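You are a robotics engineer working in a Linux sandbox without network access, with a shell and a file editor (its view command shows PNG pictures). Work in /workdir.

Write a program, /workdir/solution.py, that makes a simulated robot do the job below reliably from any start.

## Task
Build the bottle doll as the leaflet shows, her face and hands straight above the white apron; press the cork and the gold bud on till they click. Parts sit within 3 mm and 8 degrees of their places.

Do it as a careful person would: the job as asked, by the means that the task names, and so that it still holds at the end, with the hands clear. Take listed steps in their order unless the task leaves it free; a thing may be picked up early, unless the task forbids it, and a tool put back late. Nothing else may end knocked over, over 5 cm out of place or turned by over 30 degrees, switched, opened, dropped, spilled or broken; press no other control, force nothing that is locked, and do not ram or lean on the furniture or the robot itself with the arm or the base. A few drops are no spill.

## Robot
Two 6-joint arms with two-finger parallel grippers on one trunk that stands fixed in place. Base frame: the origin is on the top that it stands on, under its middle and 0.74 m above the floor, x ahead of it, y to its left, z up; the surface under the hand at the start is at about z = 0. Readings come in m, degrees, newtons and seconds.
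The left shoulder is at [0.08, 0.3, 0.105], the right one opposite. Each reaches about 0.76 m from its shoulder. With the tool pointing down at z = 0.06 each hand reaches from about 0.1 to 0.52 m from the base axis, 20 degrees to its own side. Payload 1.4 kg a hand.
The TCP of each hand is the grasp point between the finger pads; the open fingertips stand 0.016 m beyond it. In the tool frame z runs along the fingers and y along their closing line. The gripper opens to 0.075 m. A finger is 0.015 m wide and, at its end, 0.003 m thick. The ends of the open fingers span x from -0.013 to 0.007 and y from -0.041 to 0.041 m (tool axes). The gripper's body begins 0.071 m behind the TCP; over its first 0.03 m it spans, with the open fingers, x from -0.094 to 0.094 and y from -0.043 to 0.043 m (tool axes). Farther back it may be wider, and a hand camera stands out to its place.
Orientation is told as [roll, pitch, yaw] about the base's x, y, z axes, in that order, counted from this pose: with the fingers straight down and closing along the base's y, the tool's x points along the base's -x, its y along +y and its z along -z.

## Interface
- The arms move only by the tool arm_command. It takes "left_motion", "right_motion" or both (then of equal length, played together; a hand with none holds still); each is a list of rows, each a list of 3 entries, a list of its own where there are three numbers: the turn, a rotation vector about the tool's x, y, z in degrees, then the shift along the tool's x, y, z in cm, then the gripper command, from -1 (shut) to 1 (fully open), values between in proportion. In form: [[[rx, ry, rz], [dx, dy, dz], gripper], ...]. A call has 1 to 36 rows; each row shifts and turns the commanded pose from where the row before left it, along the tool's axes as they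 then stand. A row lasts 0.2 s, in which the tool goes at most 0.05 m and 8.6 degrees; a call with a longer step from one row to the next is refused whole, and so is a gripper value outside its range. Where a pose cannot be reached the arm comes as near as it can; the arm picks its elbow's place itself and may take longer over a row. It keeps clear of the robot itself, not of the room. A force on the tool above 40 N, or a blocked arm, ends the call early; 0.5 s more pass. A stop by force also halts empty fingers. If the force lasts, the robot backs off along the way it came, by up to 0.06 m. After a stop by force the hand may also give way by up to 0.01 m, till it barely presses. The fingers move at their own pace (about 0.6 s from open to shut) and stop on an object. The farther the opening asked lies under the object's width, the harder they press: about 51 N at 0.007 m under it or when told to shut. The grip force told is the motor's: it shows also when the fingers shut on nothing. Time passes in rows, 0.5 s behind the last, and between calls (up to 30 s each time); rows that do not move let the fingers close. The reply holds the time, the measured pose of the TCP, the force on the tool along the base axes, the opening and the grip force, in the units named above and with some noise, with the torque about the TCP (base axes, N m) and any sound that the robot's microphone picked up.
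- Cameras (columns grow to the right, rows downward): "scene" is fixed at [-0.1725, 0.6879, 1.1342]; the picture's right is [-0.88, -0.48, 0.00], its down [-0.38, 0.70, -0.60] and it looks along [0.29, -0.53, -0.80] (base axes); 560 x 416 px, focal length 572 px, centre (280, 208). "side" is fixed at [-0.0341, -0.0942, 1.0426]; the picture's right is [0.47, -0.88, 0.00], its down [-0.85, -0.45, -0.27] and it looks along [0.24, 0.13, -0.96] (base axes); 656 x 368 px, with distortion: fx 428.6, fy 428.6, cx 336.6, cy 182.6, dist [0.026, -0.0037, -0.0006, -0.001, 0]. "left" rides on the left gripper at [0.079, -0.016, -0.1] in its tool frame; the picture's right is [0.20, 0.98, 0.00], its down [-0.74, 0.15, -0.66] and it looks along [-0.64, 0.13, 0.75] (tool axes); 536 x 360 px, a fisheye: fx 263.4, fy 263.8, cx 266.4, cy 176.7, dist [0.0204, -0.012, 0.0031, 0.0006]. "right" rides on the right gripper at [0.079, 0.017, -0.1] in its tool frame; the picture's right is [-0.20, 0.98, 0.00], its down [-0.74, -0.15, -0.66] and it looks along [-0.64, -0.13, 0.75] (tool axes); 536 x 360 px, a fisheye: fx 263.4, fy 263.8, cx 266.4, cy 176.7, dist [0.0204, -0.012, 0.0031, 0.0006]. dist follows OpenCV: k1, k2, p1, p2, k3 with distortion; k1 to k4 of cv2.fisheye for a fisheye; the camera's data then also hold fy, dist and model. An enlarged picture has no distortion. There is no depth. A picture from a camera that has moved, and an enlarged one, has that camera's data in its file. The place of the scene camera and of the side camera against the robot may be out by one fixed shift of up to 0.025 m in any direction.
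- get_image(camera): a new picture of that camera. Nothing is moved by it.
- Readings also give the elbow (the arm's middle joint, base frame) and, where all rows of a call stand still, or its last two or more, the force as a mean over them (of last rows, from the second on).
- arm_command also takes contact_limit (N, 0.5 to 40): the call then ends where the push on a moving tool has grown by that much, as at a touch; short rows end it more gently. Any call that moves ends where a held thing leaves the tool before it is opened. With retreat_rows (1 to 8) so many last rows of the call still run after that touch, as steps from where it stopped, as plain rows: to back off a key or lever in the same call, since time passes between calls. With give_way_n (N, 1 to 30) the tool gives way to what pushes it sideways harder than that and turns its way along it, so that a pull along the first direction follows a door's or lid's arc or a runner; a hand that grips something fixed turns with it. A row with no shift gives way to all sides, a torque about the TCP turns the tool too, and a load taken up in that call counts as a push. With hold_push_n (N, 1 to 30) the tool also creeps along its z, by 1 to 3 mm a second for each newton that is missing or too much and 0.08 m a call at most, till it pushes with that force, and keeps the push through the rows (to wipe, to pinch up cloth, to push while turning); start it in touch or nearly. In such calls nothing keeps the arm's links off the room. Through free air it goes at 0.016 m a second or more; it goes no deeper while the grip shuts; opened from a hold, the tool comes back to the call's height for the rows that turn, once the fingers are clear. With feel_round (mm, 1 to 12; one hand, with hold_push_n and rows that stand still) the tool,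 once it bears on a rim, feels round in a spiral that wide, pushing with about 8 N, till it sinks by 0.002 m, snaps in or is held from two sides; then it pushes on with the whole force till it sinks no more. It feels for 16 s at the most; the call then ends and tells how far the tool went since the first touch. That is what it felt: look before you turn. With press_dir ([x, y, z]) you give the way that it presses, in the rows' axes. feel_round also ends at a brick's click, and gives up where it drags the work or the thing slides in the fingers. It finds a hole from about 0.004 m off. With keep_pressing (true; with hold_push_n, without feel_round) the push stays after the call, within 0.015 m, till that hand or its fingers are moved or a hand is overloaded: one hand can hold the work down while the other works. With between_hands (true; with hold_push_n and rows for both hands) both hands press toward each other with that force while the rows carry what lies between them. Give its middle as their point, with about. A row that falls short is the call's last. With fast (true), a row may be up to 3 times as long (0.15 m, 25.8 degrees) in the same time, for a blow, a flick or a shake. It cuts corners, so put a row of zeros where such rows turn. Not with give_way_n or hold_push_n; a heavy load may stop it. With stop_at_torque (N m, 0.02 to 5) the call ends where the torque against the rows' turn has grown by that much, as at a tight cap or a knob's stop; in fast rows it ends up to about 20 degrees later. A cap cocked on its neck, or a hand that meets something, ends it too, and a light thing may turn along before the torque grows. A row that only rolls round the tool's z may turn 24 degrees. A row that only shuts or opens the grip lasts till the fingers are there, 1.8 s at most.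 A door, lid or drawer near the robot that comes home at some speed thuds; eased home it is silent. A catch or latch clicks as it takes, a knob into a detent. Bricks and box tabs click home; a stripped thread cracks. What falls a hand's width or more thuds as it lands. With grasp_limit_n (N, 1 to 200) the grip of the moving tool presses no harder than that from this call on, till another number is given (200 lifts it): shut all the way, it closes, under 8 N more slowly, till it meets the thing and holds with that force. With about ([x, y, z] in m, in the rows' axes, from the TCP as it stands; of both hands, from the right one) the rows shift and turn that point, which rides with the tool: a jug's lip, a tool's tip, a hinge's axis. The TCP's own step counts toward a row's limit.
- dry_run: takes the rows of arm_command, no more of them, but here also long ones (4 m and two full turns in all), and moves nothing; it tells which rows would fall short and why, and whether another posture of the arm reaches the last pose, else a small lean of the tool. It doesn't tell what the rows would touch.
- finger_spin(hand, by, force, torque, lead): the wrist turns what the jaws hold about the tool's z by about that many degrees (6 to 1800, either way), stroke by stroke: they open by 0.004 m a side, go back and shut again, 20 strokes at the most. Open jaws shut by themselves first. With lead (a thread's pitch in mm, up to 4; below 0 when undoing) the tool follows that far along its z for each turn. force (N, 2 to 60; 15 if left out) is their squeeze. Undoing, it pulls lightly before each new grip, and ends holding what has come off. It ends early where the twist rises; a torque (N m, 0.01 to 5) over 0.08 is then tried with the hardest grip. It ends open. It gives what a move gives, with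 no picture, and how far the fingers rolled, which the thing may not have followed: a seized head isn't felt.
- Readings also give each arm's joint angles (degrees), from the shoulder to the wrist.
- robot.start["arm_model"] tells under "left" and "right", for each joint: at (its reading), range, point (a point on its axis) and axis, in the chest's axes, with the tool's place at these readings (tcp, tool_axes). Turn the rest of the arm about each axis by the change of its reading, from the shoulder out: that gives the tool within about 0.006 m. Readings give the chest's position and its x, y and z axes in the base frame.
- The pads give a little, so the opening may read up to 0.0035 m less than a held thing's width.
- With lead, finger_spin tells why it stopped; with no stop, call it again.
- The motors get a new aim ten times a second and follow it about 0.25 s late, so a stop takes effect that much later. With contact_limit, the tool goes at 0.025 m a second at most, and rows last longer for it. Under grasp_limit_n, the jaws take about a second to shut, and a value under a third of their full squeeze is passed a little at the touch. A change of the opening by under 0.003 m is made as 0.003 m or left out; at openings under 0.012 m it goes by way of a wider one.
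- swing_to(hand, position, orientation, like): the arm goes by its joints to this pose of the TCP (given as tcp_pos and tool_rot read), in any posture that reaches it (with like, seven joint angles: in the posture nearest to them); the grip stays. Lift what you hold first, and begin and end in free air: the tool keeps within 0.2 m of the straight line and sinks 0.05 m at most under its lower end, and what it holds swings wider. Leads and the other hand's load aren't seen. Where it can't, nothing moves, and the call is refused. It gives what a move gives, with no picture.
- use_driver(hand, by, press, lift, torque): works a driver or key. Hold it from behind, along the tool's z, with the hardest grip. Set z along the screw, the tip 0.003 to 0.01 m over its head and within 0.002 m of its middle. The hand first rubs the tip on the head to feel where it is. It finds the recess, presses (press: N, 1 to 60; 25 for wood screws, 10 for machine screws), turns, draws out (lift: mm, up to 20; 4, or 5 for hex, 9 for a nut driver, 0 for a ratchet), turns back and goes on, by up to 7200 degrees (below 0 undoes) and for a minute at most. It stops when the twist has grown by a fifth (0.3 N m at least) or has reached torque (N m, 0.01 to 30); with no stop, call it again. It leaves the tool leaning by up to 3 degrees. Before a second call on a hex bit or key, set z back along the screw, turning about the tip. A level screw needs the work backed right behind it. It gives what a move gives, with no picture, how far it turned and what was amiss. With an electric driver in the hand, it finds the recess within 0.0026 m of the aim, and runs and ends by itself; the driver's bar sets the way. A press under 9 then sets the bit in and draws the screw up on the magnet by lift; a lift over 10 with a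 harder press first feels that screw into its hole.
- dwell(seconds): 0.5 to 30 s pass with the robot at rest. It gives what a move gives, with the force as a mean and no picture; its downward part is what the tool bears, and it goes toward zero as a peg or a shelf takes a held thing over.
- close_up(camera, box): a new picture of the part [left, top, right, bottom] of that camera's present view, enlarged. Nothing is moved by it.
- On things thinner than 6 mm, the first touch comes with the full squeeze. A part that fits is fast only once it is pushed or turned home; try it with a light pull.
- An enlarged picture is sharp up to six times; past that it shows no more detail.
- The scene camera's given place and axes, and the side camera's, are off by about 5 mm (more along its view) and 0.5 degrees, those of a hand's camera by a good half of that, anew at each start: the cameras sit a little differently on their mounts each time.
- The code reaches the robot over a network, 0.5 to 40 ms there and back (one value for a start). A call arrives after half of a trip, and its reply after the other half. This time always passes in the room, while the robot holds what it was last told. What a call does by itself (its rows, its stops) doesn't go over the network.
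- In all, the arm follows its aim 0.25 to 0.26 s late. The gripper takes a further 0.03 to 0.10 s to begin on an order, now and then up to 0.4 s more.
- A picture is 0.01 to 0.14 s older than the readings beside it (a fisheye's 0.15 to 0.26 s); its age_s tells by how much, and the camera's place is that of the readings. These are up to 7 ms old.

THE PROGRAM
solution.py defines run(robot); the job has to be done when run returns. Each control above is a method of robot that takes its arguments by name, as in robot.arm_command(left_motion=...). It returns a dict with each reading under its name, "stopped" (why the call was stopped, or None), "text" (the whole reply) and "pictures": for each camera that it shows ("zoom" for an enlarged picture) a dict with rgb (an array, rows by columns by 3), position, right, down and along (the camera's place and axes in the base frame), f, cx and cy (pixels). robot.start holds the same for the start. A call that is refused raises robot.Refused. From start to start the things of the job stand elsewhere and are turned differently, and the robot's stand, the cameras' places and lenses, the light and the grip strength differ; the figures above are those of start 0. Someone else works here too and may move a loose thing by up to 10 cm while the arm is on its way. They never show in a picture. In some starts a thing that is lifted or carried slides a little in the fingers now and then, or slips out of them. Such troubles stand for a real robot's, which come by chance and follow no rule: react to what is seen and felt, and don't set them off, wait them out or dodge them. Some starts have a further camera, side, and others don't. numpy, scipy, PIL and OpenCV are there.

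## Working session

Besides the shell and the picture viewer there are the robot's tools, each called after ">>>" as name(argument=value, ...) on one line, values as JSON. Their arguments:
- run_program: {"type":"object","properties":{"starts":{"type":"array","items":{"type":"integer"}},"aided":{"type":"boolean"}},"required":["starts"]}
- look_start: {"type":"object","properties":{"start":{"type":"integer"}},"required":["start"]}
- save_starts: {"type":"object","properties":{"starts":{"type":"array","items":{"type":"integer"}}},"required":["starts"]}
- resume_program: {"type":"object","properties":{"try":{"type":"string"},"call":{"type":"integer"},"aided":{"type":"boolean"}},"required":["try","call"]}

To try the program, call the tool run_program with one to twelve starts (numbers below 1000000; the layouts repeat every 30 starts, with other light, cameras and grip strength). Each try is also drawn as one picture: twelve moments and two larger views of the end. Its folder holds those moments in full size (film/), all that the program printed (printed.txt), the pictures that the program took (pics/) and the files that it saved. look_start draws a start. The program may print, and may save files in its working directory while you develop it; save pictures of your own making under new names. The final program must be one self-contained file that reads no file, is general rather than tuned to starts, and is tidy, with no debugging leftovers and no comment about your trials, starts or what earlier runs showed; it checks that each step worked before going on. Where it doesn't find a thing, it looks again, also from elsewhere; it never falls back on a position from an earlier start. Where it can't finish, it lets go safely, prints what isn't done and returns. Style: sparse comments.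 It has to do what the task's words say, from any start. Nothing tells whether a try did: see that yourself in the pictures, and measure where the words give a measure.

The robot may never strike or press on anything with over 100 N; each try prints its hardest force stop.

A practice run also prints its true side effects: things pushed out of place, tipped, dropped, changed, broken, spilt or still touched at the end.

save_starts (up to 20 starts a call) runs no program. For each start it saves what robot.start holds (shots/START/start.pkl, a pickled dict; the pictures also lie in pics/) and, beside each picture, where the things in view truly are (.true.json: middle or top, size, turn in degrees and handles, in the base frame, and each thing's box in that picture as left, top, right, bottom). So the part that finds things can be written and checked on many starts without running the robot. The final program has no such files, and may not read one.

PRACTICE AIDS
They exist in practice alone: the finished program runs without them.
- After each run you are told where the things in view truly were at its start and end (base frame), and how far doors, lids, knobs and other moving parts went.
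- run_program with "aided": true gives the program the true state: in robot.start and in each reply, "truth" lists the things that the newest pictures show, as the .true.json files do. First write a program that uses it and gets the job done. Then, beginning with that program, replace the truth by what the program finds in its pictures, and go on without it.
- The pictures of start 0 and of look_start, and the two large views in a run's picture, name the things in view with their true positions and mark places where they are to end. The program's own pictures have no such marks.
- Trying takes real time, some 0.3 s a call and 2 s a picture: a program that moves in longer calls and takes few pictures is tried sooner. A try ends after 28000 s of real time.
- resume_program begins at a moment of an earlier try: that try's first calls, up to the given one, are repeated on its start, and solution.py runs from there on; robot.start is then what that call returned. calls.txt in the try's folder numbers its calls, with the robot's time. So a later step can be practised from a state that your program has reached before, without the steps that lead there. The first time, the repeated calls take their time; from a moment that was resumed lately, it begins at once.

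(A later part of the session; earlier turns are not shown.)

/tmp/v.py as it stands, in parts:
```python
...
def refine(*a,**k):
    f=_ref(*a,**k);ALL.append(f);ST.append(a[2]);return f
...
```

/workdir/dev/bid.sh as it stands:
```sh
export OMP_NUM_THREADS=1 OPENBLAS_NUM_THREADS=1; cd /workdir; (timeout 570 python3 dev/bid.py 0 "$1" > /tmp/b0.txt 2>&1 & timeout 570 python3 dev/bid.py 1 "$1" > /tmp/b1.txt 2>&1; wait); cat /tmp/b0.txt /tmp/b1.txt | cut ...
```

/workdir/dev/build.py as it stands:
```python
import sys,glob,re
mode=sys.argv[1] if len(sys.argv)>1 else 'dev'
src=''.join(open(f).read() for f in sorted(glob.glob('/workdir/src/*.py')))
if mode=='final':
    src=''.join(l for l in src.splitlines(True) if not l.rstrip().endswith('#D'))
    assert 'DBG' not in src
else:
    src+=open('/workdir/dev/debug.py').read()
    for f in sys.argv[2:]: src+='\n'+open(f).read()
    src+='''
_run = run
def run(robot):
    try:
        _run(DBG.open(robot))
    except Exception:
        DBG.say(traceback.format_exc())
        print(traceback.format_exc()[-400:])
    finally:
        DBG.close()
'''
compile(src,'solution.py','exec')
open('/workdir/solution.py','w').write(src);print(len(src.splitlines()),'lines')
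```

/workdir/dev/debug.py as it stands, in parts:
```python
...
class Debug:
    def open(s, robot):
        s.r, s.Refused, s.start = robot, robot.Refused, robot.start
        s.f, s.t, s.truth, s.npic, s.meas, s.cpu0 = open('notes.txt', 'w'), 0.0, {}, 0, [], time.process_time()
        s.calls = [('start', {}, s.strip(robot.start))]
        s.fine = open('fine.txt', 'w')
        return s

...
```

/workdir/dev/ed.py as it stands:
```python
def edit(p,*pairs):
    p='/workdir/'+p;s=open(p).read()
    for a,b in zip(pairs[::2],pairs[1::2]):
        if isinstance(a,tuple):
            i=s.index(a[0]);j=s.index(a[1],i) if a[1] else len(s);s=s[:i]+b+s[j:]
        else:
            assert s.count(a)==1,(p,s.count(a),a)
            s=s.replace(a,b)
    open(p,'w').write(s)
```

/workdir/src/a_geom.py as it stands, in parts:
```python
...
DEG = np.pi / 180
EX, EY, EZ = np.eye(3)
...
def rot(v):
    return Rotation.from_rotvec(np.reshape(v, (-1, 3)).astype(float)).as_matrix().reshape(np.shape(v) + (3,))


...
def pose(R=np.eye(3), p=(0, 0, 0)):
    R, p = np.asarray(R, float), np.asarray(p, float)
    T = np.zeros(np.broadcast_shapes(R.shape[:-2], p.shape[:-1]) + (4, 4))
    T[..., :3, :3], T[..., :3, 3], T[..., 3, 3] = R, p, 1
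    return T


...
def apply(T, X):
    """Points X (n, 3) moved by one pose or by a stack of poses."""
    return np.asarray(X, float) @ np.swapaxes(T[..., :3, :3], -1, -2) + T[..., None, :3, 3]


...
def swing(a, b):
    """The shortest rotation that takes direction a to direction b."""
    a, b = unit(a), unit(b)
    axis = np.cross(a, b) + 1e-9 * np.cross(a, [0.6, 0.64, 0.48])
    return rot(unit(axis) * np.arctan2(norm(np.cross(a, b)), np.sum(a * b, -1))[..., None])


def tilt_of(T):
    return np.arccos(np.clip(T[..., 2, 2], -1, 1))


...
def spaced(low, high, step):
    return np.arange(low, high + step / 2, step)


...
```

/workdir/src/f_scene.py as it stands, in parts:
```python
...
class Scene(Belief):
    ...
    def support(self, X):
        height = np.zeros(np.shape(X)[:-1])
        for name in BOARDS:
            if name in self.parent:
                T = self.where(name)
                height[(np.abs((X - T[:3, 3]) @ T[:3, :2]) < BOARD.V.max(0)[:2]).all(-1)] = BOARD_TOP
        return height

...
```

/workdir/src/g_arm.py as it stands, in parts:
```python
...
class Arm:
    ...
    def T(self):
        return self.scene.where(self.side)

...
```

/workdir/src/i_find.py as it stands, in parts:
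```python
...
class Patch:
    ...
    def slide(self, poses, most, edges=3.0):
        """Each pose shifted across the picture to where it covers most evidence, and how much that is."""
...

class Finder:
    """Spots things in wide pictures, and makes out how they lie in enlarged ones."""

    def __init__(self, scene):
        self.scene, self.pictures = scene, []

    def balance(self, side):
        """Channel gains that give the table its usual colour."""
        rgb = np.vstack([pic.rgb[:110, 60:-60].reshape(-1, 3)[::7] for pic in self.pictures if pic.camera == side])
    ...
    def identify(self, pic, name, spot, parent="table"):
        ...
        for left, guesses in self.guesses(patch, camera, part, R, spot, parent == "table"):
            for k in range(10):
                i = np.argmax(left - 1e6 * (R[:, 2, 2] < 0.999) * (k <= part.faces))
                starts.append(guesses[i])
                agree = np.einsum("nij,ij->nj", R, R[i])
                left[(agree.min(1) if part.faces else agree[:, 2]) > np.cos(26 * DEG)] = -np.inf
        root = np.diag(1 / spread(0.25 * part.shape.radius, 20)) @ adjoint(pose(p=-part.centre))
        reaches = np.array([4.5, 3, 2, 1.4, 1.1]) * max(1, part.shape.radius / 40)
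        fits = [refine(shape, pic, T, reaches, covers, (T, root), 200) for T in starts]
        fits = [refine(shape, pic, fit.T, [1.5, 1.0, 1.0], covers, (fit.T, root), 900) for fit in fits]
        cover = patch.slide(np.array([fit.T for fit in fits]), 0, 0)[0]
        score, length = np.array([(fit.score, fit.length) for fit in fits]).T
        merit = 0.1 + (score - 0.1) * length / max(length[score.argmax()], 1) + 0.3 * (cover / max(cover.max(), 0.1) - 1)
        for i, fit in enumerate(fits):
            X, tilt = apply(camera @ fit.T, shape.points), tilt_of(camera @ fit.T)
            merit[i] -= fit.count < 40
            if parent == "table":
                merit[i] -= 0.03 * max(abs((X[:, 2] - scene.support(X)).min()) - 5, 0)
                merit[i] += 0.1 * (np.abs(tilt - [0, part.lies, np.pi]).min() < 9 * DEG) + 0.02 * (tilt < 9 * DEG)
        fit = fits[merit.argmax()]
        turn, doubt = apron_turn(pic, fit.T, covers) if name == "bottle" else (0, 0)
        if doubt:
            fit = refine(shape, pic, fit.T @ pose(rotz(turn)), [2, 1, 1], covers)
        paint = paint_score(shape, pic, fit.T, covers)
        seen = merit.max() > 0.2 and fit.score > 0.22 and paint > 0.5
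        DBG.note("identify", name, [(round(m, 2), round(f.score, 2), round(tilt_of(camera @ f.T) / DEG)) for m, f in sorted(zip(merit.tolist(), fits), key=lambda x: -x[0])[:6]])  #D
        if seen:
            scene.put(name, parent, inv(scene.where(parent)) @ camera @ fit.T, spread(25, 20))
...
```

View /tmp/a.png

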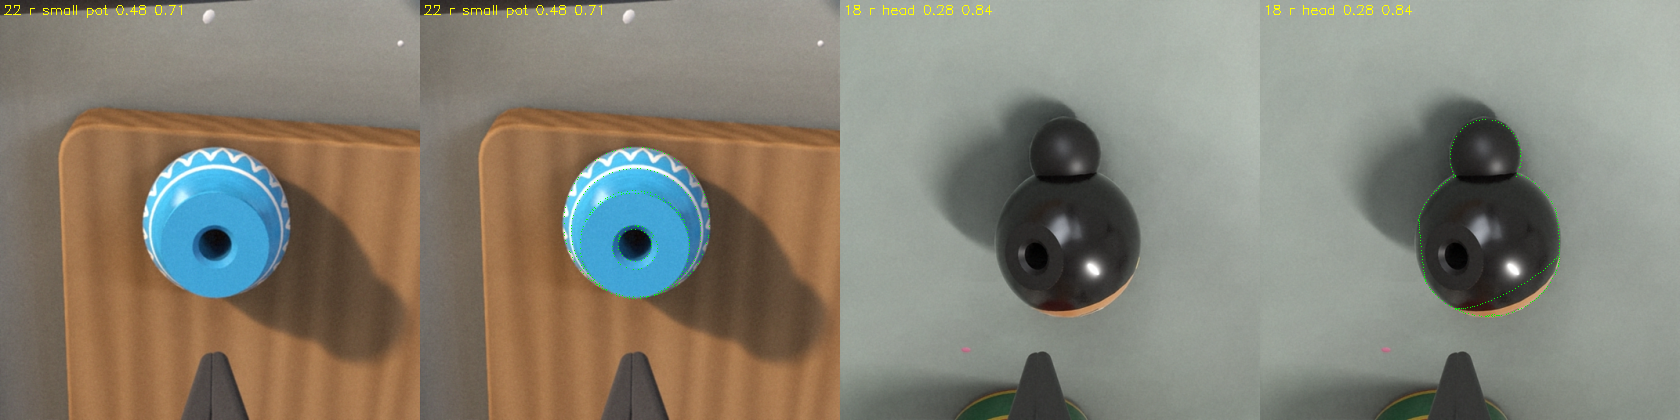

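```bash
cd /workdir && cat dev/bid.py; sed -n '/def guesses/,/def identify/p' src/i_find.py
```

```text
# identify benchmark on logged pictures: bid.py part(0/1) [filter]
exec(open('/workdir/dev/lib.py').read())
np.set_printoptions(precision=1)
kit=make_kit()
class S(Scene):
    def __init__(s,m):
        s.kit=kit;s.shapes={n:p.shape for n,p in kit.items()};s.shapes.update({BOARDS[0]:BOARD,BOARDS[1]:BOARD,'leaflet':LEAFLET})
        s.W={n:m['camera']@P for n,P in m['poses'].items()};s.W[m['side']+' camera']=m['camera'];s.W['table']=pose();s.gap=m['gap']
        s.parent={n:'table' for n in m['poses'] if n not in SIDE and n!=m['name']};s.floor=0
    def where(s,n): return s.W[n]
    def put(s,*a): pass
    def absorb(s,*a): pass
class D(Quiet):
    def measured(s,scene,pic,name,M,fit,paint,loose,su,seen): s.out=fit,paint,seen
    def note(s,*a): s.txt=a
DBG=D();k=0;part=int(sys.argv[1]);flt=sys.argv[2] if len(sys.argv)>2 else '';tot=bad=0
for d in sorted(glob.glob('runs/0*')):
    if not os.path.exists(d+'/log.pkl') or d<'runs/008': continue
    r=Run(d)
    for m in r.meas:
        n,t=m['name'],m['truth']
        if n not in kit or t is None or not np.array_equal(m['M'],m['T']) or m['count']==0 or m['parent'] in SIDE or flt not in f'{d} {m["pic"]} {n}': continue
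        k+=1
        if part>=0 and k%2!=part: continue
        pic=r.pic(m['pic']);pic.gain=m['gain'];sc=S(m);cam=m['camera'];c=1000*np.array(t['centre'])
        uv=pic.project(apply(inv(cam),[c]))[0]
        if not pic.holds(uv,30) or n=='bottle' and m['call']>200: continue
        ray=cam[:3,:3]@pic.rays(pic.size/2)
        for g in (0,18):
            x=cam[:3,3]+ray*(g+.8*kit[n].centre[2]-cam[2,3])/ray[2];x[2]=g
            if sc.support(x[None])[0]==g: break
        t0=time.time();Finder(sc).identify(pic,n,x);fit,paint,seen=DBG.out;T=cam@fit.T
        off=apply(T,[BBOX[n]])[0]-c;tl=tilt_of(T)/DEG;dt=abs(tl-t['tilt'])
        if kit[n].flips: dt=min(dt,abs(180-tl-t['tilt']))
        dy=wrap(bearing(T[:3,0])-(t['yaw']-90)*DEG)/DEG*(kit[n].faces and t['tilt']<10)
        ok=seen and norm(off)<12 and dt<8 and (abs(dy)<10 or n=='bottle');tot+=1;bad+=not ok
        if not ok or flt or fit.score<.33 or paint<.56: print('ok ' if ok else 'BAD',d[5:],m['pic'],n,'was',m['seen'],'now',seen,f'sc {fit.score:.2f} pt {paint:.2f} off',off,f'tilt {tl:.0f}/{t["tilt"]} dy {dy:.0f} spot',x-c,f'{time.time()-t0:.1f}s',DBG.txt[2][:4] if not ok else '',flush=True)
print(tot,'bad',bad)
    def guesses(self, patch, camera, part, R, spot, resting):
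        """Poses in the camera's frame, one for each attitude and each level of ground that fits the picture."""
        heights = -((patch.shape.points - part.centre) @ R[:, 2].T).min(0) * resting

        def laid(spot):
            return inv(camera) @ pose(R, spot + np.outer(heights, EZ) - R @ part.centre)

        few = shuffled(len(R))[:150]
        cover, poses = patch.slide(laid(spot)[few], 22, 1)
        ray = camera[:3, :3] @ apply(poses[cover.argmax()], [part.centre])[0]
        spots = [camera[:3, 3] + ray]
        if resting:
            rise, around = heights[few][cover.argmax()], box([-7, 7], [-7, 7], [0])
            spots = [camera[:3, 3] + ray * (level + rise - camera[2, 3]) / ray[2] - rise * EZ for level in (0, BOARD_TOP)]
            spots = [x for x in spots if (np.abs(self.scene.support(x + around) - x[2]) < 1).any()] or spots
        return [patch.slide(laid(x), 7) for x in spots]

    def identify(self, pic, name, spot, parent="table"):
```

```bash
cd /workdir && cat > /tmp/e2.py <<'EOF'
exec(open('/workdir/dev/ed.py').read())
edit('src/i_find.py',
("        fits = [refine(shape, pic, T, reaches, covers, (T, root), 200) for T in starts]","        fit = fits[merit.argmax()]"),
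'''        fits = []
        for _ in range(2):
            rough = [refine(shape, pic, T, reaches, covers, (T, root), 200) for T in starts]
            fits += [refine(shape, pic, fit.T, [1.5, 1.0, 1.0], covers, (fit.T, root), 900) for fit in rough]
            merit = self.merits(fits, patch, camera, part, parent == "table")
            starts = lookalikes(part, fits[merit.argmax()].T, camera[2, :3])
''',
'''    def identify(self, pic''','''    def merits(self, fits, patch, camera, part, resting):
        """How well each fit explains the picture's edges and colours, and how likely the part is to lie so."""
        cover = patch.slide(np.array([fit.T for fit in fits]), 0, 0)[0]
        score, length = np.array([(fit.score, fit.length) for fit in fits]).T
        merit = 0.1 + (score - 0.1) * length / max(length[score.argmax()], 1) + 0.3 * (cover / max(cover.max(), 0.1) - 1)
        for i, fit in enumerate(fits):
            X, tilt = apply(camera @ fit.T, patch.shape.points), tilt_of(camera @ fit.T)
            merit[i] -= fit.count < 40
            if resting:
                merit[i] -= 0.03 * max(abs((X[:, 2] - self.scene.support(X)).min()) - 5, 0)
                merit[i] += 0.1 * (np.abs(tilt - [0, part.lies, np.pi]).min() < 9 * DEG) + 0.02 * (tilt < 9 * DEG)
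        return merit

    def identify(self, pic''',
'''class Finder''','''def lookalikes(part, T, up):
    """Other attitudes about the same middle that a fit is easily mistaken for."""
    turns = [swing(EZ, up @ T[:3, :3])] + list(rot(12 * DEG * np.array([EX, -EX, EY, -EY, EZ, -EZ][:6 if part.faces else 4])))
    if "black" in part.paints:
        turns += list(rot(np.outer(spaced(24, 336, 24) * DEG, EX)))
    return T @ pose(turns, part.centre - np.array(turns) @ part.centre)


class Finder''')
EOF
python3 /tmp/e2.py && sed -i "s/ or m\['parent'\] in SIDE or flt/ or m['parent']!='table' and m['parent'] is not None or d<'runs\/013' or flt/" dev/bid.py && (time timeout 580 bash dev/bid.sh) 2>&1 | tail -45 | cut -c1-200
```

```text
BAD 014_start60 100 cork was True now True sc 0.42 pt 0.75 off [2.4 1.9 7. ] tilt 73/87 dy 0 spot [ 21.2 -60.8 -23. ] 2.8s [(0.42, 0.42, 73), (0.19, 0.15, 89), (0.13, 0.2, 84), (0.11, 0.19, 104)]
BAD 014_start84 82 head was False now False sc 0.10 pt 0.61 off [-0.2 13.1 -5.4] tilt 157/0 dy -2 spot [-33.6  76.7 -18. ] 6.0s [(0.09, 0.1, 157), (0.07, 0.09, 156), (0.07, 0.1, 156), (0.06, 0.09, 156
76 bad 2
BAD 014_start60 95 cork was False now True sc 0.40 pt 0.79 off [-137.1    4.4  -16.2] tilt 92/87 dy 0 spot [-132.1   -4.1  -41. ] 4.5s [(0.52, 0.4, 92), (0.51, 0.4, 92), (0.3, 0.42, 95), (0.24, 0.14, 
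BAD 014_start62 154 bud was False now True sc 0.26 pt 0.68 off [ 0.9 -2.9 -1.5] tilt 28/0 dy -0 spot [ -5.8  -4.8 -11. ] 3.3s [(0.26, 0.26, 28), (0.26, 0.26, 28), (0.26, 0.26, 28), (0.26, 0.26, 28)]
79 bad 2

real	5m40.505s
user	10m38.644s
sys	0m1.900s
```

```bash
cd /workdir && python3 dev/build.py dev && python3 -c "import ast;ast.parse(open('solution.py').read())" && python3 -m pyflakes solution.py 2>&1 | head; rm -rf /tmp/src_bak15; cp -r src /tmp/src_bak15
```

```text
2657 lines
python3.13: No module named pyflakes
```

>>> run_program(starts=[64,65,66,67,69,72,77,79,80,87,88,106], aided=true)

```text
start 64: the program ran to its end; ended at 1070 s after 699 calls; force stops 0; side effects: none; picture: runs/015_start64/film.png
truly, at the start (base frame, m): dress bottle middle [0.328, -0.094, 0.065], turned 134.0 degrees; yarn sash middle [0.333, 0.24, 0.023], turned 90.0 degrees; bodice middle [0.35, 0.153, 0.032], turned -65.0 degrees; pearl necklace middle [0.428, 0.241, 0.023], turned 90.0 degrees; doll head middle [0.329, -0.287, 0.036], turned -160.0 degrees; yarn pad middle [0.474, -0.439, 0.004], turned 174.0 degrees; large water pot middle [0.447, -0.313, 0.032], turned -134.0 degrees; small water pot middle [0.367, -0.453, 0.013], turned 34.0 degrees; long-stemmed cork middle [0.464, 0.151, 0.066], turned 90.0 degrees; gold bud middle [0.34, -0.339, 0.029], turned 96.0 degrees; bead board middle [0.345, -0.338, 0.014], turned -84.0 degrees; bodice board middle [0.398, 0.195, 0.009], turned -90.0 degrees; doll leaflet middle [0.62, -0.157, 0.133], turned -81.0 degrees; yellow t-shirt middle [0.583, 0.519, 0.032], its own corners (two of the hem, then the upper outer ends) [[0.504, 0.515, 0.001], [0.576, 0.523, 0.001], [0.632, 0.421, 0.001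], [0.528, 0.596, 0.001]], the middle of its top edge [0.667, 0.496, 0.005], 21% lying open
truly, at the end (base frame, m): dress bottle middle [0.309, 0.002, 0.065], turned -49.0 degrees; yarn sash middle [0.309, 0.002, 0.085], turned 56.0 degrees; bodice middle [0.306, 0.0, 0.105], turned -49.0 degrees; pearl necklace middle [0.309, 0.003, 0.123], turned 46.0 degrees; doll head middle [0.314, 0.007, 0.154], turned -48.0 degrees; yarn pad middle [0.309, 0.002, 0.176], turned -103.0 degrees; large water pot middle [0.309, 0.003, 0.194], turned -83.0 degrees; small water pot middle [0.31, 0.003, 0.219], turned 165.0 degrees; long-stemmed cork middle [0.31, 0.002, 0.178], turned 100.0 degrees; gold bud middle [0.31, 0.003, 0.242], turned 178.0 degrees; bead board middle [0.344, -0.339, 0.014], turned -84.0 degrees; bodice board middle [0.398, 0.197, 0.009], turned -90.0 degrees; yellow t-shirt middle [0.583, 0.519, 0.032], its own corners (two of the hem, then the upper outer ends) [[0.504, 0.515, 0.001], [0.576, 0.523, 0.001], [0.632, 0.421, 0.001], [0.528, 0.596, 0.001]], the middle of its top edge [0.667, 0.496, 0.005], 21% lying open; doll leaflet middle [0.62, -0.157, 0.133], turned -81.0 degrees
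The doll is built.

start 65: the program ran to its end; ended at 1002 s after 672 calls; force stops 0; side effects: none; picture: runs/015_start65/film.png
truly, at the start (base frame, m): dress bottle middle [0.284, -0.019, 0.065], turned -69.0 degrees; yarn sash middle [0.275, 0.336, 0.023], turned 95.0 degrees; bodice middle [0.298, 0.251, 0.032], turned -60.0 degrees; pearl necklace middle [0.369, 0.345, 0.023], turned 95.0 degrees; doll head middle [0.475, -0.145, 0.017], turned 140.0 degrees; yarn pad middle [0.273, -0.291, 0.022], turned 3.0 degrees; large water pot middle [0.399, -0.286, 0.032], turned -74.0 degrees; small water pot middle [0.288, -0.173, 0.029], turned -113.0 degrees; long-stemmed cork middle [0.412, 0.258, 0.066], turned 95.0 degrees; gold bud middle [0.295, -0.244, 0.029], turned 116.0 degrees; bodice board middle [0.343, 0.297, 0.009], turned -85.0 degrees; bead board middle [0.299, -0.242, 0.014], turned -64.0 degrees; doll leaflet middle [0.605, 0.042, 0.133], turned -94.0 degrees; yellow t-shirt middle [0.533, 0.619, 0.032], its own corners (two of the hem, then the upper outer ends) [[0.454, 0.615, 0.001], [0.526, 0.623, 0.001], [0.582, 0.521, 0.001], [0.478, 0.696, 0.001]], the middle of its top edge [0.617, 0.596, 0.005], 21% lying open
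truly, at the end (base frame, m): dress bottle middle [0.309, 0.001, 0.065], turned -49.0 degrees; yarn sash middle [0.308, 0.0, 0.085], turned 61.0 degrees; bodice middle [0.305, -0.002, 0.105], turned -49.0 degrees; pearl necklace middle [0.309, 0.001, 0.123], turned 30.0 degrees; doll head middle [0.314, 0.006, 0.154], turned -49.0 degrees; yarn pad middle [0.308, 0.001, 0.176], turned 14.0 degrees; large water pot middle [0.309, 0.001, 0.194], turned -34.0 degrees; small water pot middle [0.309, 0.001, 0.219], turned -107.0 degrees; long-stemmed cork middle [0.309, 0.001, 0.178], turned 26.0 degrees; gold bud middle [0.308, 0.001, 0.242], turned 152.0 degrees; bodice board middle [0.343, 0.297, 0.009], turned -85.0 degrees; bead board middle [0.299, -0.242, 0.014], turned -64.0 degrees; yellow t-shirt middle [0.533, 0.619, 0.032], its own corners (two of the hem, then the upper outer ends) [[0.454, 0.615, 0.001], [0.526, 0.623, 0.001], [0.582, 0.521, 0.001], [0.478, 0.696, 0.001]], the middle of its top edge [0.617, 0.596, 0.005], 21% lying open
The doll is built.

start 66: the program ran to its end; ended at 992 s after 675 calls; force stops 0; side effects: none; picture: runs/015_start66/film.png
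truly, at the start (base frame, m): dress bottle middle [0.274, 0.034, 0.065], turned 159.0 degrees; yarn sash middle [0.279, 0.239, 0.023], turned 96.0 degrees; bodice middle [0.304, 0.154, 0.032], turned -59.0 degrees; pearl necklace middle [0.373, 0.249, 0.023], turned 96.0 degrees; doll head middle [0.491, -0.171, 0.017], turned 142.0 degrees; yarn pad middle [0.291, -0.369, 0.022], turned 77.0 degrees; large water pot middle [0.201, -0.221, 0.032], turned 139.0 degrees; small water pot middle [0.214, -0.335, 0.029], turned 84.0 degrees; long-stemmed cork middle [0.417, 0.163, 0.066], turned 96.0 degrees; gold bud middle [0.288, -0.289, 0.029], turned 101.0 degrees; bodice board middle [0.348, 0.201, 0.009], turned -84.0 degrees; bead board middle [0.293, -0.288, 0.014], turned -79.0 degrees; yellow t-shirt middle [0.533, 0.519, 0.032], its own corners (two of the hem, then the upper outer ends) [[0.454, 0.515, 0.001], [0.526, 0.523, 0.001], [0.582, 0.421, 0.001], [0.478, 0.596, 0.001]], the middle of its top edge [0.617, 0.496, 0.005], 21% lying open; doll leaflet middle [0.602, -0.036, 0.133], turned -88.0 degrees
truly, at the end (base frame, m): dress bottle middle [0.309, -0.001, 0.065], turned -56.0 degrees; yarn sash middle [0.31, -0.001, 0.085], turned 61.0 degrees; bodice middle [0.306, -0.003, 0.105], turned -56.0 degrees; pearl necklace middle [0.31, -0.001, 0.123], turned 49.0 degrees; doll head middle [0.315, 0.002, 0.154], turned -59.0 degrees; yarn pad middle [0.31, -0.002, 0.176], turned 163.0 degrees; large water pot middle [0.31, -0.002, 0.194], turned 97.0 degrees; small water pot middle [0.31, -0.002, 0.219], turned 178.0 degrees; long-stemmed cork middle [0.31, -0.001, 0.178], turned 40.0 degrees; gold bud middle [0.311, -0.001, 0.242], turned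 3.0 degrees; bead board middle [0.294, -0.288, 0.014], turned -79.0 degrees; bodice board middle [0.348, 0.201, 0.009], turned -84.0 degrees; yellow t-shirt middle [0.533, 0.519, 0.032], its own corners (two of the hem, then the upper outer ends) [[0.454, 0.515, 0.001], [0.526, 0.523, 0.001], [0.582, 0.421, 0.001], [0.478, 0.596, 0.001]], the middle of its top edge [0.617, 0.496, 0.005], 21% lying open
The doll is built.

start 67: the program ran to its end; ended at 729 s after 441 calls; force stops 0; side effects: none; picture: runs/015_start67/film.png
truly, at the start (base frame, m): dress bottle middle [0.345, 0.07, 0.065], turned 105.0 degrees; yarn sash middle [0.31, 0.307, 0.023], turned 86.0 degrees; bodice middle [0.321, 0.219, 0.032], turned -69.0 degrees; pearl necklace middle [0.405, 0.301, 0.023], turned 86.0 degrees; doll head middle [0.288, -0.122, 0.036], turned 45.0 degrees; yarn pad middle [0.247, -0.304, 0.014], turned 165.0 degrees; large water pot middle [0.169, -0.226, 0.032], turned 82.0 degrees; small water pot middle [0.381, -0.231, 0.029], turned 84.0 degrees; long-stemmed cork middle [0.434, 0.209, 0.066], turned 86.0 degrees; gold bud middle [0.264, -0.198, 0.029], turned 88.0 degrees; bodice board middle [0.372, 0.258, 0.009], turned -94.0 degrees; bead board middle [0.269, -0.198, 0.014], turned -92.0 degrees; yellow t-shirt middle [0.583, 0.569, 0.032], its own corners (two of the hem, then the upper outer ends) [[0.504, 0.565, 0.001], [0.576, 0.573, 0.001], [0.632, 0.471, 0.001], [0.528, 0.646, 0.001]], the middle of its top edge [0.667, 0.546, 0.005], 21% lying open; doll leaflet middle [0.641, 0.044, 0.133], turned -94.0 degrees
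truly, at the end (base frame, m): dress bottle middle [0.31, 0.001, 0.065], turned -43.0 degrees; yarn sash middle [0.31, 0.002, 0.085], turned 36.0 degrees; bodice middle [0.307, -0.002, 0.105], turned -43.0 degrees; pearl necklace middle [0.309, 0.002, 0.123], turned 28.0 degrees; doll head middle [0.314, 0.006, 0.154], turned -45.0 degrees; yarn pad middle [0.247, -0.304, 0.014], turned 165.0 degrees; large water pot middle [0.169, -0.226, 0.032], turned 82.0 degrees; small water pot middle [0.381, -0.231, 0.029], turned 84.0 degrees; long-stemmed cork middle [0.31, 0.001, 0.178], turned 100.0 degrees; gold bud middle [0.224, -0.253, 0.029], turned 86.0 degrees; bodice board middle [0.372, 0.258, 0.009], turned -94.0 degrees; bead board middle [0.269, -0.198, 0.014], turned -92.0 degrees; yellow t-shirt middle [0.583, 0.569, 0.032], its own corners (two of the hem, then the upper outer ends) [[0.504, 0.565, 0.001], [0.576, 0.573, 0.001], [0.632, 0.471, 0.001], [0.528, 0.646, 0.001]], the middle of its top edge [0.667, 0.546, 0.005], 21% lying open
Stopped: the pad can't be found. Not done: pad, large pot, small pot, bud

start 69: the program ran to its end; ended at 866 s after 591 calls; force stops 0; side effects: none; picture: runs/015_start69/film.png
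truly, at the start (base frame, m): dress bottle middle [0.402, -0.155, 0.065], turned -19.0 degrees; yarn sash middle [0.286, 0.158, 0.023], turned 102.0 degrees; bodice middle [0.32, 0.076, 0.032], turned -53.0 degrees; pearl necklace middle [0.379, 0.177, 0.023], turned 102.0 degrees; doll head middle [0.437, -0.458, 0.036], turned -151.0 degrees; yarn pad middle [0.345, -0.419, 0.022], turned 171.0 degrees; large water pot middle [0.276, -0.261, 0.019], turned -173.0 degrees; small water pot middle [0.224, -0.389, 0.029], turned -8.0 degrees; long-stemmed cork middle [0.432, 0.097, 0.066], turned 102.0 degrees; gold bud middle [0.324, -0.374, 0.029], turned 100.0 degrees; bead board middle [0.329, -0.373, 0.014], turned -80.0 degrees; bodice board middle [0.359, 0.127, 0.009], turned -78.0 degrees; yellow t-shirt middle [0.583, 0.469, 0.032], its own corners (two of the hem, then the upper outer ends) [[0.504, 0.465, 0.001], [0.576, 0.473, 0.001], [0.632, 0.371, 0.001], [0.528, 0.546, 0.001]], the middle of its top edge [0.667, 0.446, 0.005], 21% lying open; doll leaflet middle [0.633, -0.154, 0.133], turned -85.0 degrees
truly, at the end (base frame, m): dress bottle middle [0.299, -0.069, 0.065], turned -50.0 degrees; yarn sash middle [0.299, -0.069, 0.085], turned 74.0 degrees; bodice middle [0.296, -0.071, 0.105], turned -51.0 degrees; pearl necklace middle [0.299, -0.069, 0.123], turned 69.0 degrees; doll head middle [0.304, -0.064, 0.154], turned -51.0 degrees; yarn pad middle [0.299, -0.069, 0.176], turned -100.0 degrees; large water pot middle [0.299, -0.068, 0.194], turned 140.0 degrees; small water pot middle [0.299, -0.068, 0.219], turned 115.0 degrees; long-stemmed cork middle [0.299, -0.069, 0.178], turned 48.0 degrees; gold bud middle [0.299, -0.069,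 0.242], turned -176.0 degrees; bead board middle [0.329, -0.373, 0.014], turned -80.0 degrees; yellow t-shirt middle [0.583, 0.469, 0.032], its own corners (two of the hem, then the upper outer ends) [[0.504, 0.465, 0.001], [0.576, 0.473, 0.001], [0.632, 0.371, 0.001], [0.528, 0.546, 0.001]], the middle of its top edge [0.667, 0.446, 0.005], 21% lying open; bodice board middle [0.359, 0.127, 0.009], turned -78.0 degrees; doll leaflet middle [0.633, -0.154, 0.133], turned -85.0 degrees
The doll is built.

start 72: the program ran to its end; ended at 980 s after 646 calls; force stops 0; side effects: none; picture: runs/015_start72/film.png
truly, at the start (base frame, m): dress bottle middle [0.385, 0.005, 0.065], turned 11.0 degrees; yarn sash middle [0.278, 0.327, 0.023], turned 100.0 degrees; bodice middle [0.309, 0.244, 0.032], turned -55.0 degrees; pearl necklace middle [0.372, 0.343, 0.023], turned 100.0 degrees; doll head middle [0.305, -0.188, 0.036], turned -116.0 degrees; yarn pad middle [0.227, -0.195, 0.022], turned 71.0 degrees; large water pot middle [0.348, -0.354, 0.032], turned -133.0 degrees; small water pot middle [0.348, -0.088, 0.011], turned 39.0 degrees; long-stemmed cork middle [0.422, 0.261, 0.066], turned 100.0 degrees; gold bud middle [0.311, -0.265, 0.029], turned 111.0 degrees; bodice board middle [0.35, 0.294, 0.009], turned -80.0 degrees; bead board middle [0.315, -0.264, 0.014], turned -69.0 degrees; doll leaflet middle [0.602, 0.05, 0.133], turned -90.0 degrees; yellow t-shirt middle [0.533, 0.619, 0.032], its own corners (two of the hem, then the upper outer ends) [[0.454, 0.615, 0.001], [0.526, 0.623, 0.001], [0.582, 0.521, 0.001], [0.478, 0.696, 0.001]], the middle of its top edge [0.617, 0.596, 0.005], 21% lying open
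truly, at the end (base frame, m): dress bottle middle [0.301, 0.012, 0.065], turned -50.0 degrees; yarn sash middle [0.301, 0.012, 0.085], turned 80.0 degrees; bodice middle [0.298, 0.009, 0.105], turned -51.0 degrees; pearl necklace middle [0.301, 0.012, 0.123], turned 48.0 degrees; doll head middle [0.305, 0.016, 0.154], turned -50.0 degrees; yarn pad middle [0.3, 0.011, 0.176], turned 51.0 degrees; large water pot middle [0.3, 0.011, 0.194], turned -65.0 degrees; small water pot middle [0.3, 0.01, 0.219], turned 60.0 degrees; long-stemmed cork middle [0.301, 0.011, 0.178], turned 8.0 degrees; gold bud middle [0.3, 0.011, 0.242], turned 178.0 degrees; bodice board middle [0.35, 0.294, 0.009], turned -80.0 degrees; bead board middle [0.315, -0.264, 0.014], turned -69.0 degrees; yellow t-shirt middle [0.533, 0.619, 0.032], its own corners (two of the hem, then the upper outer ends) [[0.454, 0.615, 0.001], [0.526, 0.623, 0.001], [0.582, 0.521, 0.001], [0.478, 0.696, 0.001]], the middle of its top edge [0.617, 0.596, 0.005], 21% lying open
The doll is built.

start 77: the program ran to its end; ended at 883 s after 621 calls; force stops 0; side effects: none; picture: runs/015_start77/film.png
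truly, at the start (base frame, m): dress bottle middle [0.444, 0.036, 0.065], turned 0.0 degrees; yarn sash middle [0.305, 0.379, 0.023], turned 103.0 degrees; bodice middle [0.34, 0.298, 0.032], turned -52.0 degrees; pearl necklace middle [0.398, 0.4, 0.023], turned 103.0 degrees; doll head middle [0.167, -0.14, 0.036], turned 20.0 degrees; yarn pad middle [0.233, -0.212, 0.022], turned 111.0 degrees; large water pot middle [0.34, -0.281, 0.032], turned 162.0 degrees; small water pot middle [0.405, -0.063, 0.014], turned 10.0 degrees; long-stemmed cork middle [0.452, 0.32, 0.066], turned 103.0 degrees; gold bud middle [0.268, -0.151, 0.029], turned 71.0 degrees; bodice board middle [0.378, 0.35, 0.009], turned -77.0 degrees; bead board middle [0.273, -0.153, 0.014], turned -109.0 degrees; doll leaflet middle [0.645, 0.091, 0.133], turned -87.0 degrees; yellow t-shirt middle [0.583, 0.669, 0.032], its own corners (two of the hem, then the upper outer ends) [[0.504, 0.665, 0.001], [0.576, 0.673, 0.001], [0.632, 0.571, 0.001], [0.528, 0.746, 0.001]], the middle of its top edge [0.667, 0.646, 0.005], 21% lying open
truly, at the end (base frame, m): dress bottle middle [0.299, 0.031, 0.065], turned -49.0 degrees; yarn sash middle [0.299, 0.031, 0.085], turned 41.0 degrees; bodice middle [0.296, 0.028, 0.105], turned -49.0 degrees; pearl necklace middle [0.299, 0.031, 0.123], turned 31.0 degrees; doll head middle [0.304, 0.035, 0.154], turned -49.0 degrees; yarn pad middle [0.3, 0.031, 0.176], turned 90.0 degrees; large water pot middle [0.299, 0.031, 0.194], turned -143.0 degrees; small water pot middle [0.299, 0.031, 0.219], turned -46.0 degrees; long-stemmed cork middle [0.299, 0.031, 0.178], turned 57.0 degrees; gold bud middle [0.299, 0.031, 0.242], turned 34.0 degrees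; bodice board middle [0.378, 0.35, 0.009], turned -77.0 degrees; bead board middle [0.273, -0.153, 0.014], turned -109.0 degrees; yellow t-shirt middle [0.583, 0.669, 0.032], its own corners (two of the hem, then the upper outer ends) [[0.504, 0.665, 0.001], [0.576, 0.673, 0.001], [0.632, 0.571, 0.001], [0.528, 0.746, 0.001]], the middle of its top edge [0.667, 0.646, 0.005], 21% lying open
The doll is built.

start 79: the program ran to its end; ended at 877 s after 606 calls; force stops 0; side effects: none; picture: runs/015_start79/film.png
truly, at the start (base frame, m): dress bottle middle [0.475, -0.039, 0.065], turned 87.0 degrees; yarn sash middle [0.304, 0.298, 0.023], turned 89.0 degrees; bodice middle [0.318, 0.211, 0.032], turned -66.0 degrees; pearl necklace middle [0.399, 0.296, 0.023], turned 89.0 degrees; doll head middle [0.273, -0.114, 0.036], turned 34.0 degrees; yarn pad middle [0.386, -0.301, 0.014], turned 0.0 degrees; large water pot middle [0.407, -0.145, 0.032], turned -114.0 degrees; small water pot middle [0.215, -0.218, 0.029], turned 142.0 degrees; long-stemmed cork middle [0.432, 0.205, 0.066], turned 89.0 degrees; gold bud middle [0.291, -0.203, 0.029], turned 96.0 degrees; bodice board middle [0.368, 0.252, 0.009], turned -91.0 degrees; bead board middle [0.296, -0.202, 0.014], turned -84.0 degrees; doll leaflet middle [0.638, 0.067, 0.133], turned -85.0 degrees; yellow t-shirt middle [0.583, 0.569, 0.032], its own corners (two of the hem, then the upper outer ends) [[0.504, 0.565, 0.001], [0.576, 0.573, 0.001], [0.632, 0.471, 0.001], [0.528, 0.646, 0.001]], the middle of its top edge [0.667, 0.546, 0.005], 21% lying open
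truly, at the end (base frame, m): dress bottle middle [0.312, 0.001, 0.065], turned -44.0 degrees; yarn sash middle [0.312, 0.001, 0.085], turned 37.0 degrees; bodice middle [0.309, -0.002, 0.105], turned -43.0 degrees; pearl necklace middle [0.312, 0.001, 0.123], turned 31.0 degrees; doll head middle [0.316, 0.005, 0.154], turned -45.0 degrees; yarn pad middle [0.311, 0.001, 0.176], turned 128.0 degrees; large water pot middle [0.311, 0.001, 0.194], turned -109.0 degrees; small water pot middle [0.31, 0.002, 0.219], turned 121.0 degrees; long-stemmed cork middle [0.311, 0.001, 0.178], turned 85.0 degrees; gold bud middle [0.31, 0.002, 0.242], turned 67.0 degrees; bodice board middle [0.368, 0.252, 0.009], turned -91.0 degrees; bead board middle [0.296, -0.202, 0.014], turned -84.0 degrees; yellow t-shirt middle [0.583, 0.569, 0.032], its own corners (two of the hem, then the upper outer ends) [[0.504, 0.565, 0.001], [0.576, 0.573, 0.001], [0.632, 0.471, 0.001], [0.528, 0.646, 0.001]], the middle of its top edge [0.667, 0.546, 0.005], 21% lying open
The doll is built.

start 80: the program ran to its end; ended at 837 s after 596 calls; force stops 0; side effects: none; picture: runs/015_start80/film.png
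truly, at the start (base frame, m): dress bottle middle [0.383, 0.118, 0.065], turned -158.0 degrees; yarn sash middle [0.312, 0.398, 0.023], turned 86.0 degrees; bodice middle [0.322, 0.31, 0.032], turned -69.0 degrees; pearl necklace middle [0.407, 0.392, 0.023], turned 86.0 degrees; doll head middle [0.297, -0.068, 0.036], turned -128.0 degrees; yarn pad middle [0.27, -0.23, 0.014], turned -179.0 degrees; large water pot middle [0.456, -0.041, 0.021], turned 104.0 degrees; small water pot middle [0.419, -0.137, 0.029], turned 180.0 degrees; long-stemmed cork middle [0.436, 0.3, 0.066], turned 86.0 degrees; gold bud middle [0.307, -0.127, 0.029], turned 82.0 degrees; bodice board middle [0.374, 0.349, 0.009], turned -94.0 degrees; bead board middle [0.312, -0.127, 0.014], turned -98.0 degrees; doll leaflet middle [0.647, 0.093, 0.133], turned -84.0 degrees; yellow t-shirt middle [0.583, 0.669, 0.032], its own corners (two of the hem, then the upper outer ends) [[0.504, 0.665, 0.001], [0.576, 0.673, 0.001], [0.632, 0.571, 0.001], [0.528, 0.746, 0.001]], the middle of its top edge [0.667, 0.646, 0.005], 21% lying open
truly, at the end (base frame, m): dress bottle middle [0.301, 0.048, 0.065], turned -51.0 degrees; yarn sash middle [0.301, 0.049, 0.085], turned 24.0 degrees; bodice middle [0.298, 0.046, 0.105], turned -51.0 degrees; pearl necklace middle [0.301, 0.049, 0.123], turned 21.0 degrees; doll head middle [0.306, 0.052, 0.154], turned -50.0 degrees; yarn pad middle [0.301, 0.048, 0.176], turned -18.0 degrees; large water pot middle [0.301, 0.049, 0.194], turned 149.0 degrees; small water pot middle [0.301, 0.048, 0.219], turned -170.0 degrees; long-stemmed cork middle [0.301, 0.048, 0.178], turned 75.0 degrees; gold bud middle [0.301, 0.048, 0.242], turned 76.0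 degrees; bodice board middle [0.374, 0.349, 0.009], turned -94.0 degrees; bead board middle [0.312, -0.127, 0.014], turned -98.0 degrees; yellow t-shirt middle [0.583, 0.669, 0.032], its own corners (two of the hem, then the upper outer ends) [[0.504, 0.665, 0.001], [0.576, 0.673, 0.001], [0.632, 0.571, 0.001], [0.528, 0.746, 0.001]], the middle of its top edge [0.667, 0.646, 0.005], 21% lying open
The doll is built.

start 87: the program ran to its end; ended at 988 s after 655 calls; force stops 0; side effects: none; picture: runs/015_start87/film.png
truly, at the start (base frame, m): dress bottle middle [0.432, -0.085, 0.065], turned 126.0 degrees; yarn sash middle [0.309, 0.192, 0.023], turned 86.0 degrees; bodice middle [0.319, 0.105, 0.032], turned -69.0 degrees; pearl necklace middle [0.404, 0.186, 0.023], turned 86.0 degrees; doll head middle [0.323, -0.375, 0.036], turned 121.0 degrees; yarn pad middle [0.491, -0.248, 0.004], turned 78.0 degrees; large water pot middle [0.555, -0.369, 0.018], turned 162.0 degrees; small water pot middle [0.359, -0.266, 0.029], turned 25.0 degrees; long-stemmed cork middle [0.432, 0.094, 0.066], turned 86.0 degrees; gold bud middle [0.37, -0.347, 0.029], turned 114.0 degrees; bead board middle [0.374, -0.345, 0.014], turned -66.0 degrees; bodice board middle [0.371, 0.143, 0.009], turned -94.0 degrees; yellow t-shirt middle [0.583, 0.469, 0.032], its own corners (two of the hem, then the upper outer ends) [[0.504, 0.465, 0.001], [0.576, 0.473, 0.001], [0.632, 0.371, 0.001], [0.528, 0.546, 0.001]], the middle of its top edge [0.667, 0.446, 0.005], 21% lying open; doll leaflet middle [0.651, -0.104, 0.133], turned -88.0 degrees
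truly, at the end (base frame, m): dress bottle middle [0.301, -0.029, 0.065], turned -64.0 degrees; yarn sash middle [0.301, -0.029, 0.085], turned 46.0 degrees; bodice middle [0.298, -0.031, 0.105], turned -65.0 degrees; pearl necklace middle [0.302, -0.029, 0.123], turned 55.0 degrees; doll head middle [0.307, -0.026, 0.154], turned -64.0 degrees; yarn pad middle [0.302, -0.029, 0.176], turned 112.0 degrees; large water pot middle [0.302, -0.029, 0.194], turned 89.0 degrees; small water pot middle [0.302, -0.029, 0.219], turned 57.0 degrees; long-stemmed cork middle [0.302, -0.029, 0.178], turned 36.0 degrees; gold bud middle [0.302, -0.029, 0.242], turned -167.0 degrees; bead board middle [0.374, -0.345, 0.014], turned -66.0 degrees; bodice board middle [0.371, 0.143, 0.009], turned -94.0 degrees; yellow t-shirt middle [0.583, 0.471, 0.031], its own corners (two of the hem, then the upper outer ends) [[0.504, 0.465, 0.001], [0.576, 0.473, 0.001], [0.632, 0.371, 0.001], [0.528, 0.546, 0.001]], the middle of its top edge [0.667, 0.446, 0.005], 21% lying open
The doll is built.

start 88: the program ran to its end; ended at 875 s after 599 calls; force stops 0; side effects: none; picture: runs/015_start88/film.png
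truly, at the start (base frame, m): dress bottle middle [0.281, -0.167, 0.065], turned -120.0 degrees; yarn sash middle [0.292, 0.207, 0.023], turned 83.0 degrees; bodice middle [0.298, 0.119, 0.032], turned -72.0 degrees; pearl necklace middle [0.387, 0.196, 0.023], turned 83.0 degrees; doll head middle [0.474, -0.468, 0.016], turned 78.0 degrees; yarn pad middle [0.329, -0.275, 0.004], turned -160.0 degrees; large water pot middle [0.328, -0.399, 0.032], turned -82.0 degrees; small water pot middle [0.385, -0.318, 0.029], turned -87.0 degrees; long-stemmed cork middle [0.411, 0.102, 0.066], turned 83.0 degrees; gold bud middle [0.264, -0.393, 0.029], turned 80.0 degrees; bodice board middle [0.352, 0.154, 0.009], turned -97.0 degrees; bead board middle [0.268, -0.394, 0.014], turned -100.0 degrees; doll leaflet middle [0.601, -0.209, 0.133], turned -90.0 degrees; yellow t-shirt middle [0.533, 0.469, 0.032], its own corners (two of the hem, then the upper outer ends) [[0.454, 0.465, 0.001], [0.526, 0.473, 0.001], [0.582, 0.371, 0.001], [0.478, 0.546, 0.001]], the middle of its top edge [0.617, 0.446, 0.005], 21% lying open
truly, at the end (base frame, m): dress bottle middle [0.297, -0.021, 0.065], turned -49.0 degrees; yarn sash middle [0.298, -0.021, 0.085], turned 60.0 degrees; bodice middle [0.294, -0.024, 0.105], turned -49.0 degrees; pearl necklace middle [0.297, -0.021, 0.123], turned 45.0 degrees; doll head middle [0.302, -0.016, 0.154], turned -48.0 degrees; yarn pad middle [0.297, -0.02, 0.176], turned -125.0 degrees; large water pot middle [0.297, -0.02, 0.194], turned -17.0 degrees; small water pot middle [0.297, -0.02, 0.219], turned -37.0 degrees; long-stemmed cork middle [0.297, -0.021, 0.178], turned 98.0 degrees; gold bud middle [0.297, -0.02, 0.242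], turned -140.0 degrees; bead board middle [0.269, -0.394, 0.014], turned -100.0 degrees; yellow t-shirt middle [0.533, 0.469, 0.032], its own corners (two of the hem, then the upper outer ends) [[0.454, 0.465, 0.001], [0.526, 0.473, 0.001], [0.582, 0.371, 0.001], [0.478, 0.546, 0.001]], the middle of its top edge [0.617, 0.446, 0.005], 21% lying open; bodice board middle [0.352, 0.154, 0.009], turned -97.0 degrees; doll leaflet middle [0.601, -0.209, 0.133], turned -90.0 degrees
The doll is built.

start 106: the program ran to its end; ended at 814 s after 575 calls; force stops 0; side effects: none; picture: runs/015_start106/film.png
truly, at the start (base frame, m): dress bottle middle [0.335, 0.096, 0.065], turned 169.0 degrees; yarn sash middle [0.322, 0.364, 0.023], turned 97.0 degrees; bodice middle [0.348, 0.28, 0.032], turned -58.0 degrees; pearl necklace middle [0.416, 0.376, 0.023], turned 97.0 degrees; doll head middle [0.29, -0.207, 0.036], turned 34.0 degrees; yarn pad middle [0.29, -0.32, 0.013], turned 179.0 degrees; large water pot middle [0.391, -0.241, 0.032], turned -165.0 degrees; small water pot middle [0.261, -0.092, 0.014], turned -173.0 degrees; long-stemmed cork middle [0.462, 0.29, 0.066], turned 97.0 degrees; gold bud middle [0.336, -0.191, 0.029], turned 107.0 degrees; bodice board middle [0.392, 0.327, 0.009], turned -83.0 degrees; bead board middle [0.341, -0.189, 0.014], turned -73.0 degrees; doll leaflet middle [0.653, 0.161, 0.133], turned -89.0 degrees; yellow t-shirt middle [0.583, 0.669, 0.032], its own corners (two of the hem, then the upper outer ends) [[0.504, 0.665, 0.001], [0.576, 0.673, 0.001], [0.632, 0.571, 0.001], [0.528, 0.746, 0.001]], the middle of its top edge [0.667, 0.646, 0.005], 21% lying open
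truly, at the end (base frame, m): dress bottle middle [0.309, -0.001, 0.065], turned -61.0 degrees; yarn sash middle [0.31, -0.001, 0.085], turned 32.0 degrees; bodice middle [0.306, -0.003, 0.105], turned -60.0 degrees; pearl necklace middle [0.31, -0.001, 0.123], turned 29.0 degrees; doll head middle [0.316, 0.002, 0.154], turned -61.0 degrees; yarn pad middle [0.31, -0.001, 0.176], turned -64.0 degrees; large water pot middle [0.31, -0.002, 0.194], turned -130.0 degrees; small water pot middle [0.31, -0.002, 0.219], turned 146.0 degrees; long-stemmed cork middle [0.31, -0.002, 0.178], turned 11.0 degrees; gold bud middle [0.311, -0.002, 0.242], turned 172.0 degrees; bodice board middle [0.392, 0.327, 0.009], turned -83.0 degrees; bead board middle [0.341, -0.189, 0.014], turned -73.0 degrees; doll leaflet middle [0.653, 0.161, 0.133], turned -89.0 degrees; yellow t-shirt middle [0.583, 0.669, 0.032], its own corners (two of the hem, then the upper outer ends) [[0.504, 0.665, 0.001], [0.576, 0.673, 0.001], [0.632, 0.571, 0.001], [0.528, 0.746, 0.001]], the middle of its top edge [0.667, 0.646, 0.005], 21% lying open
The doll is built.
```

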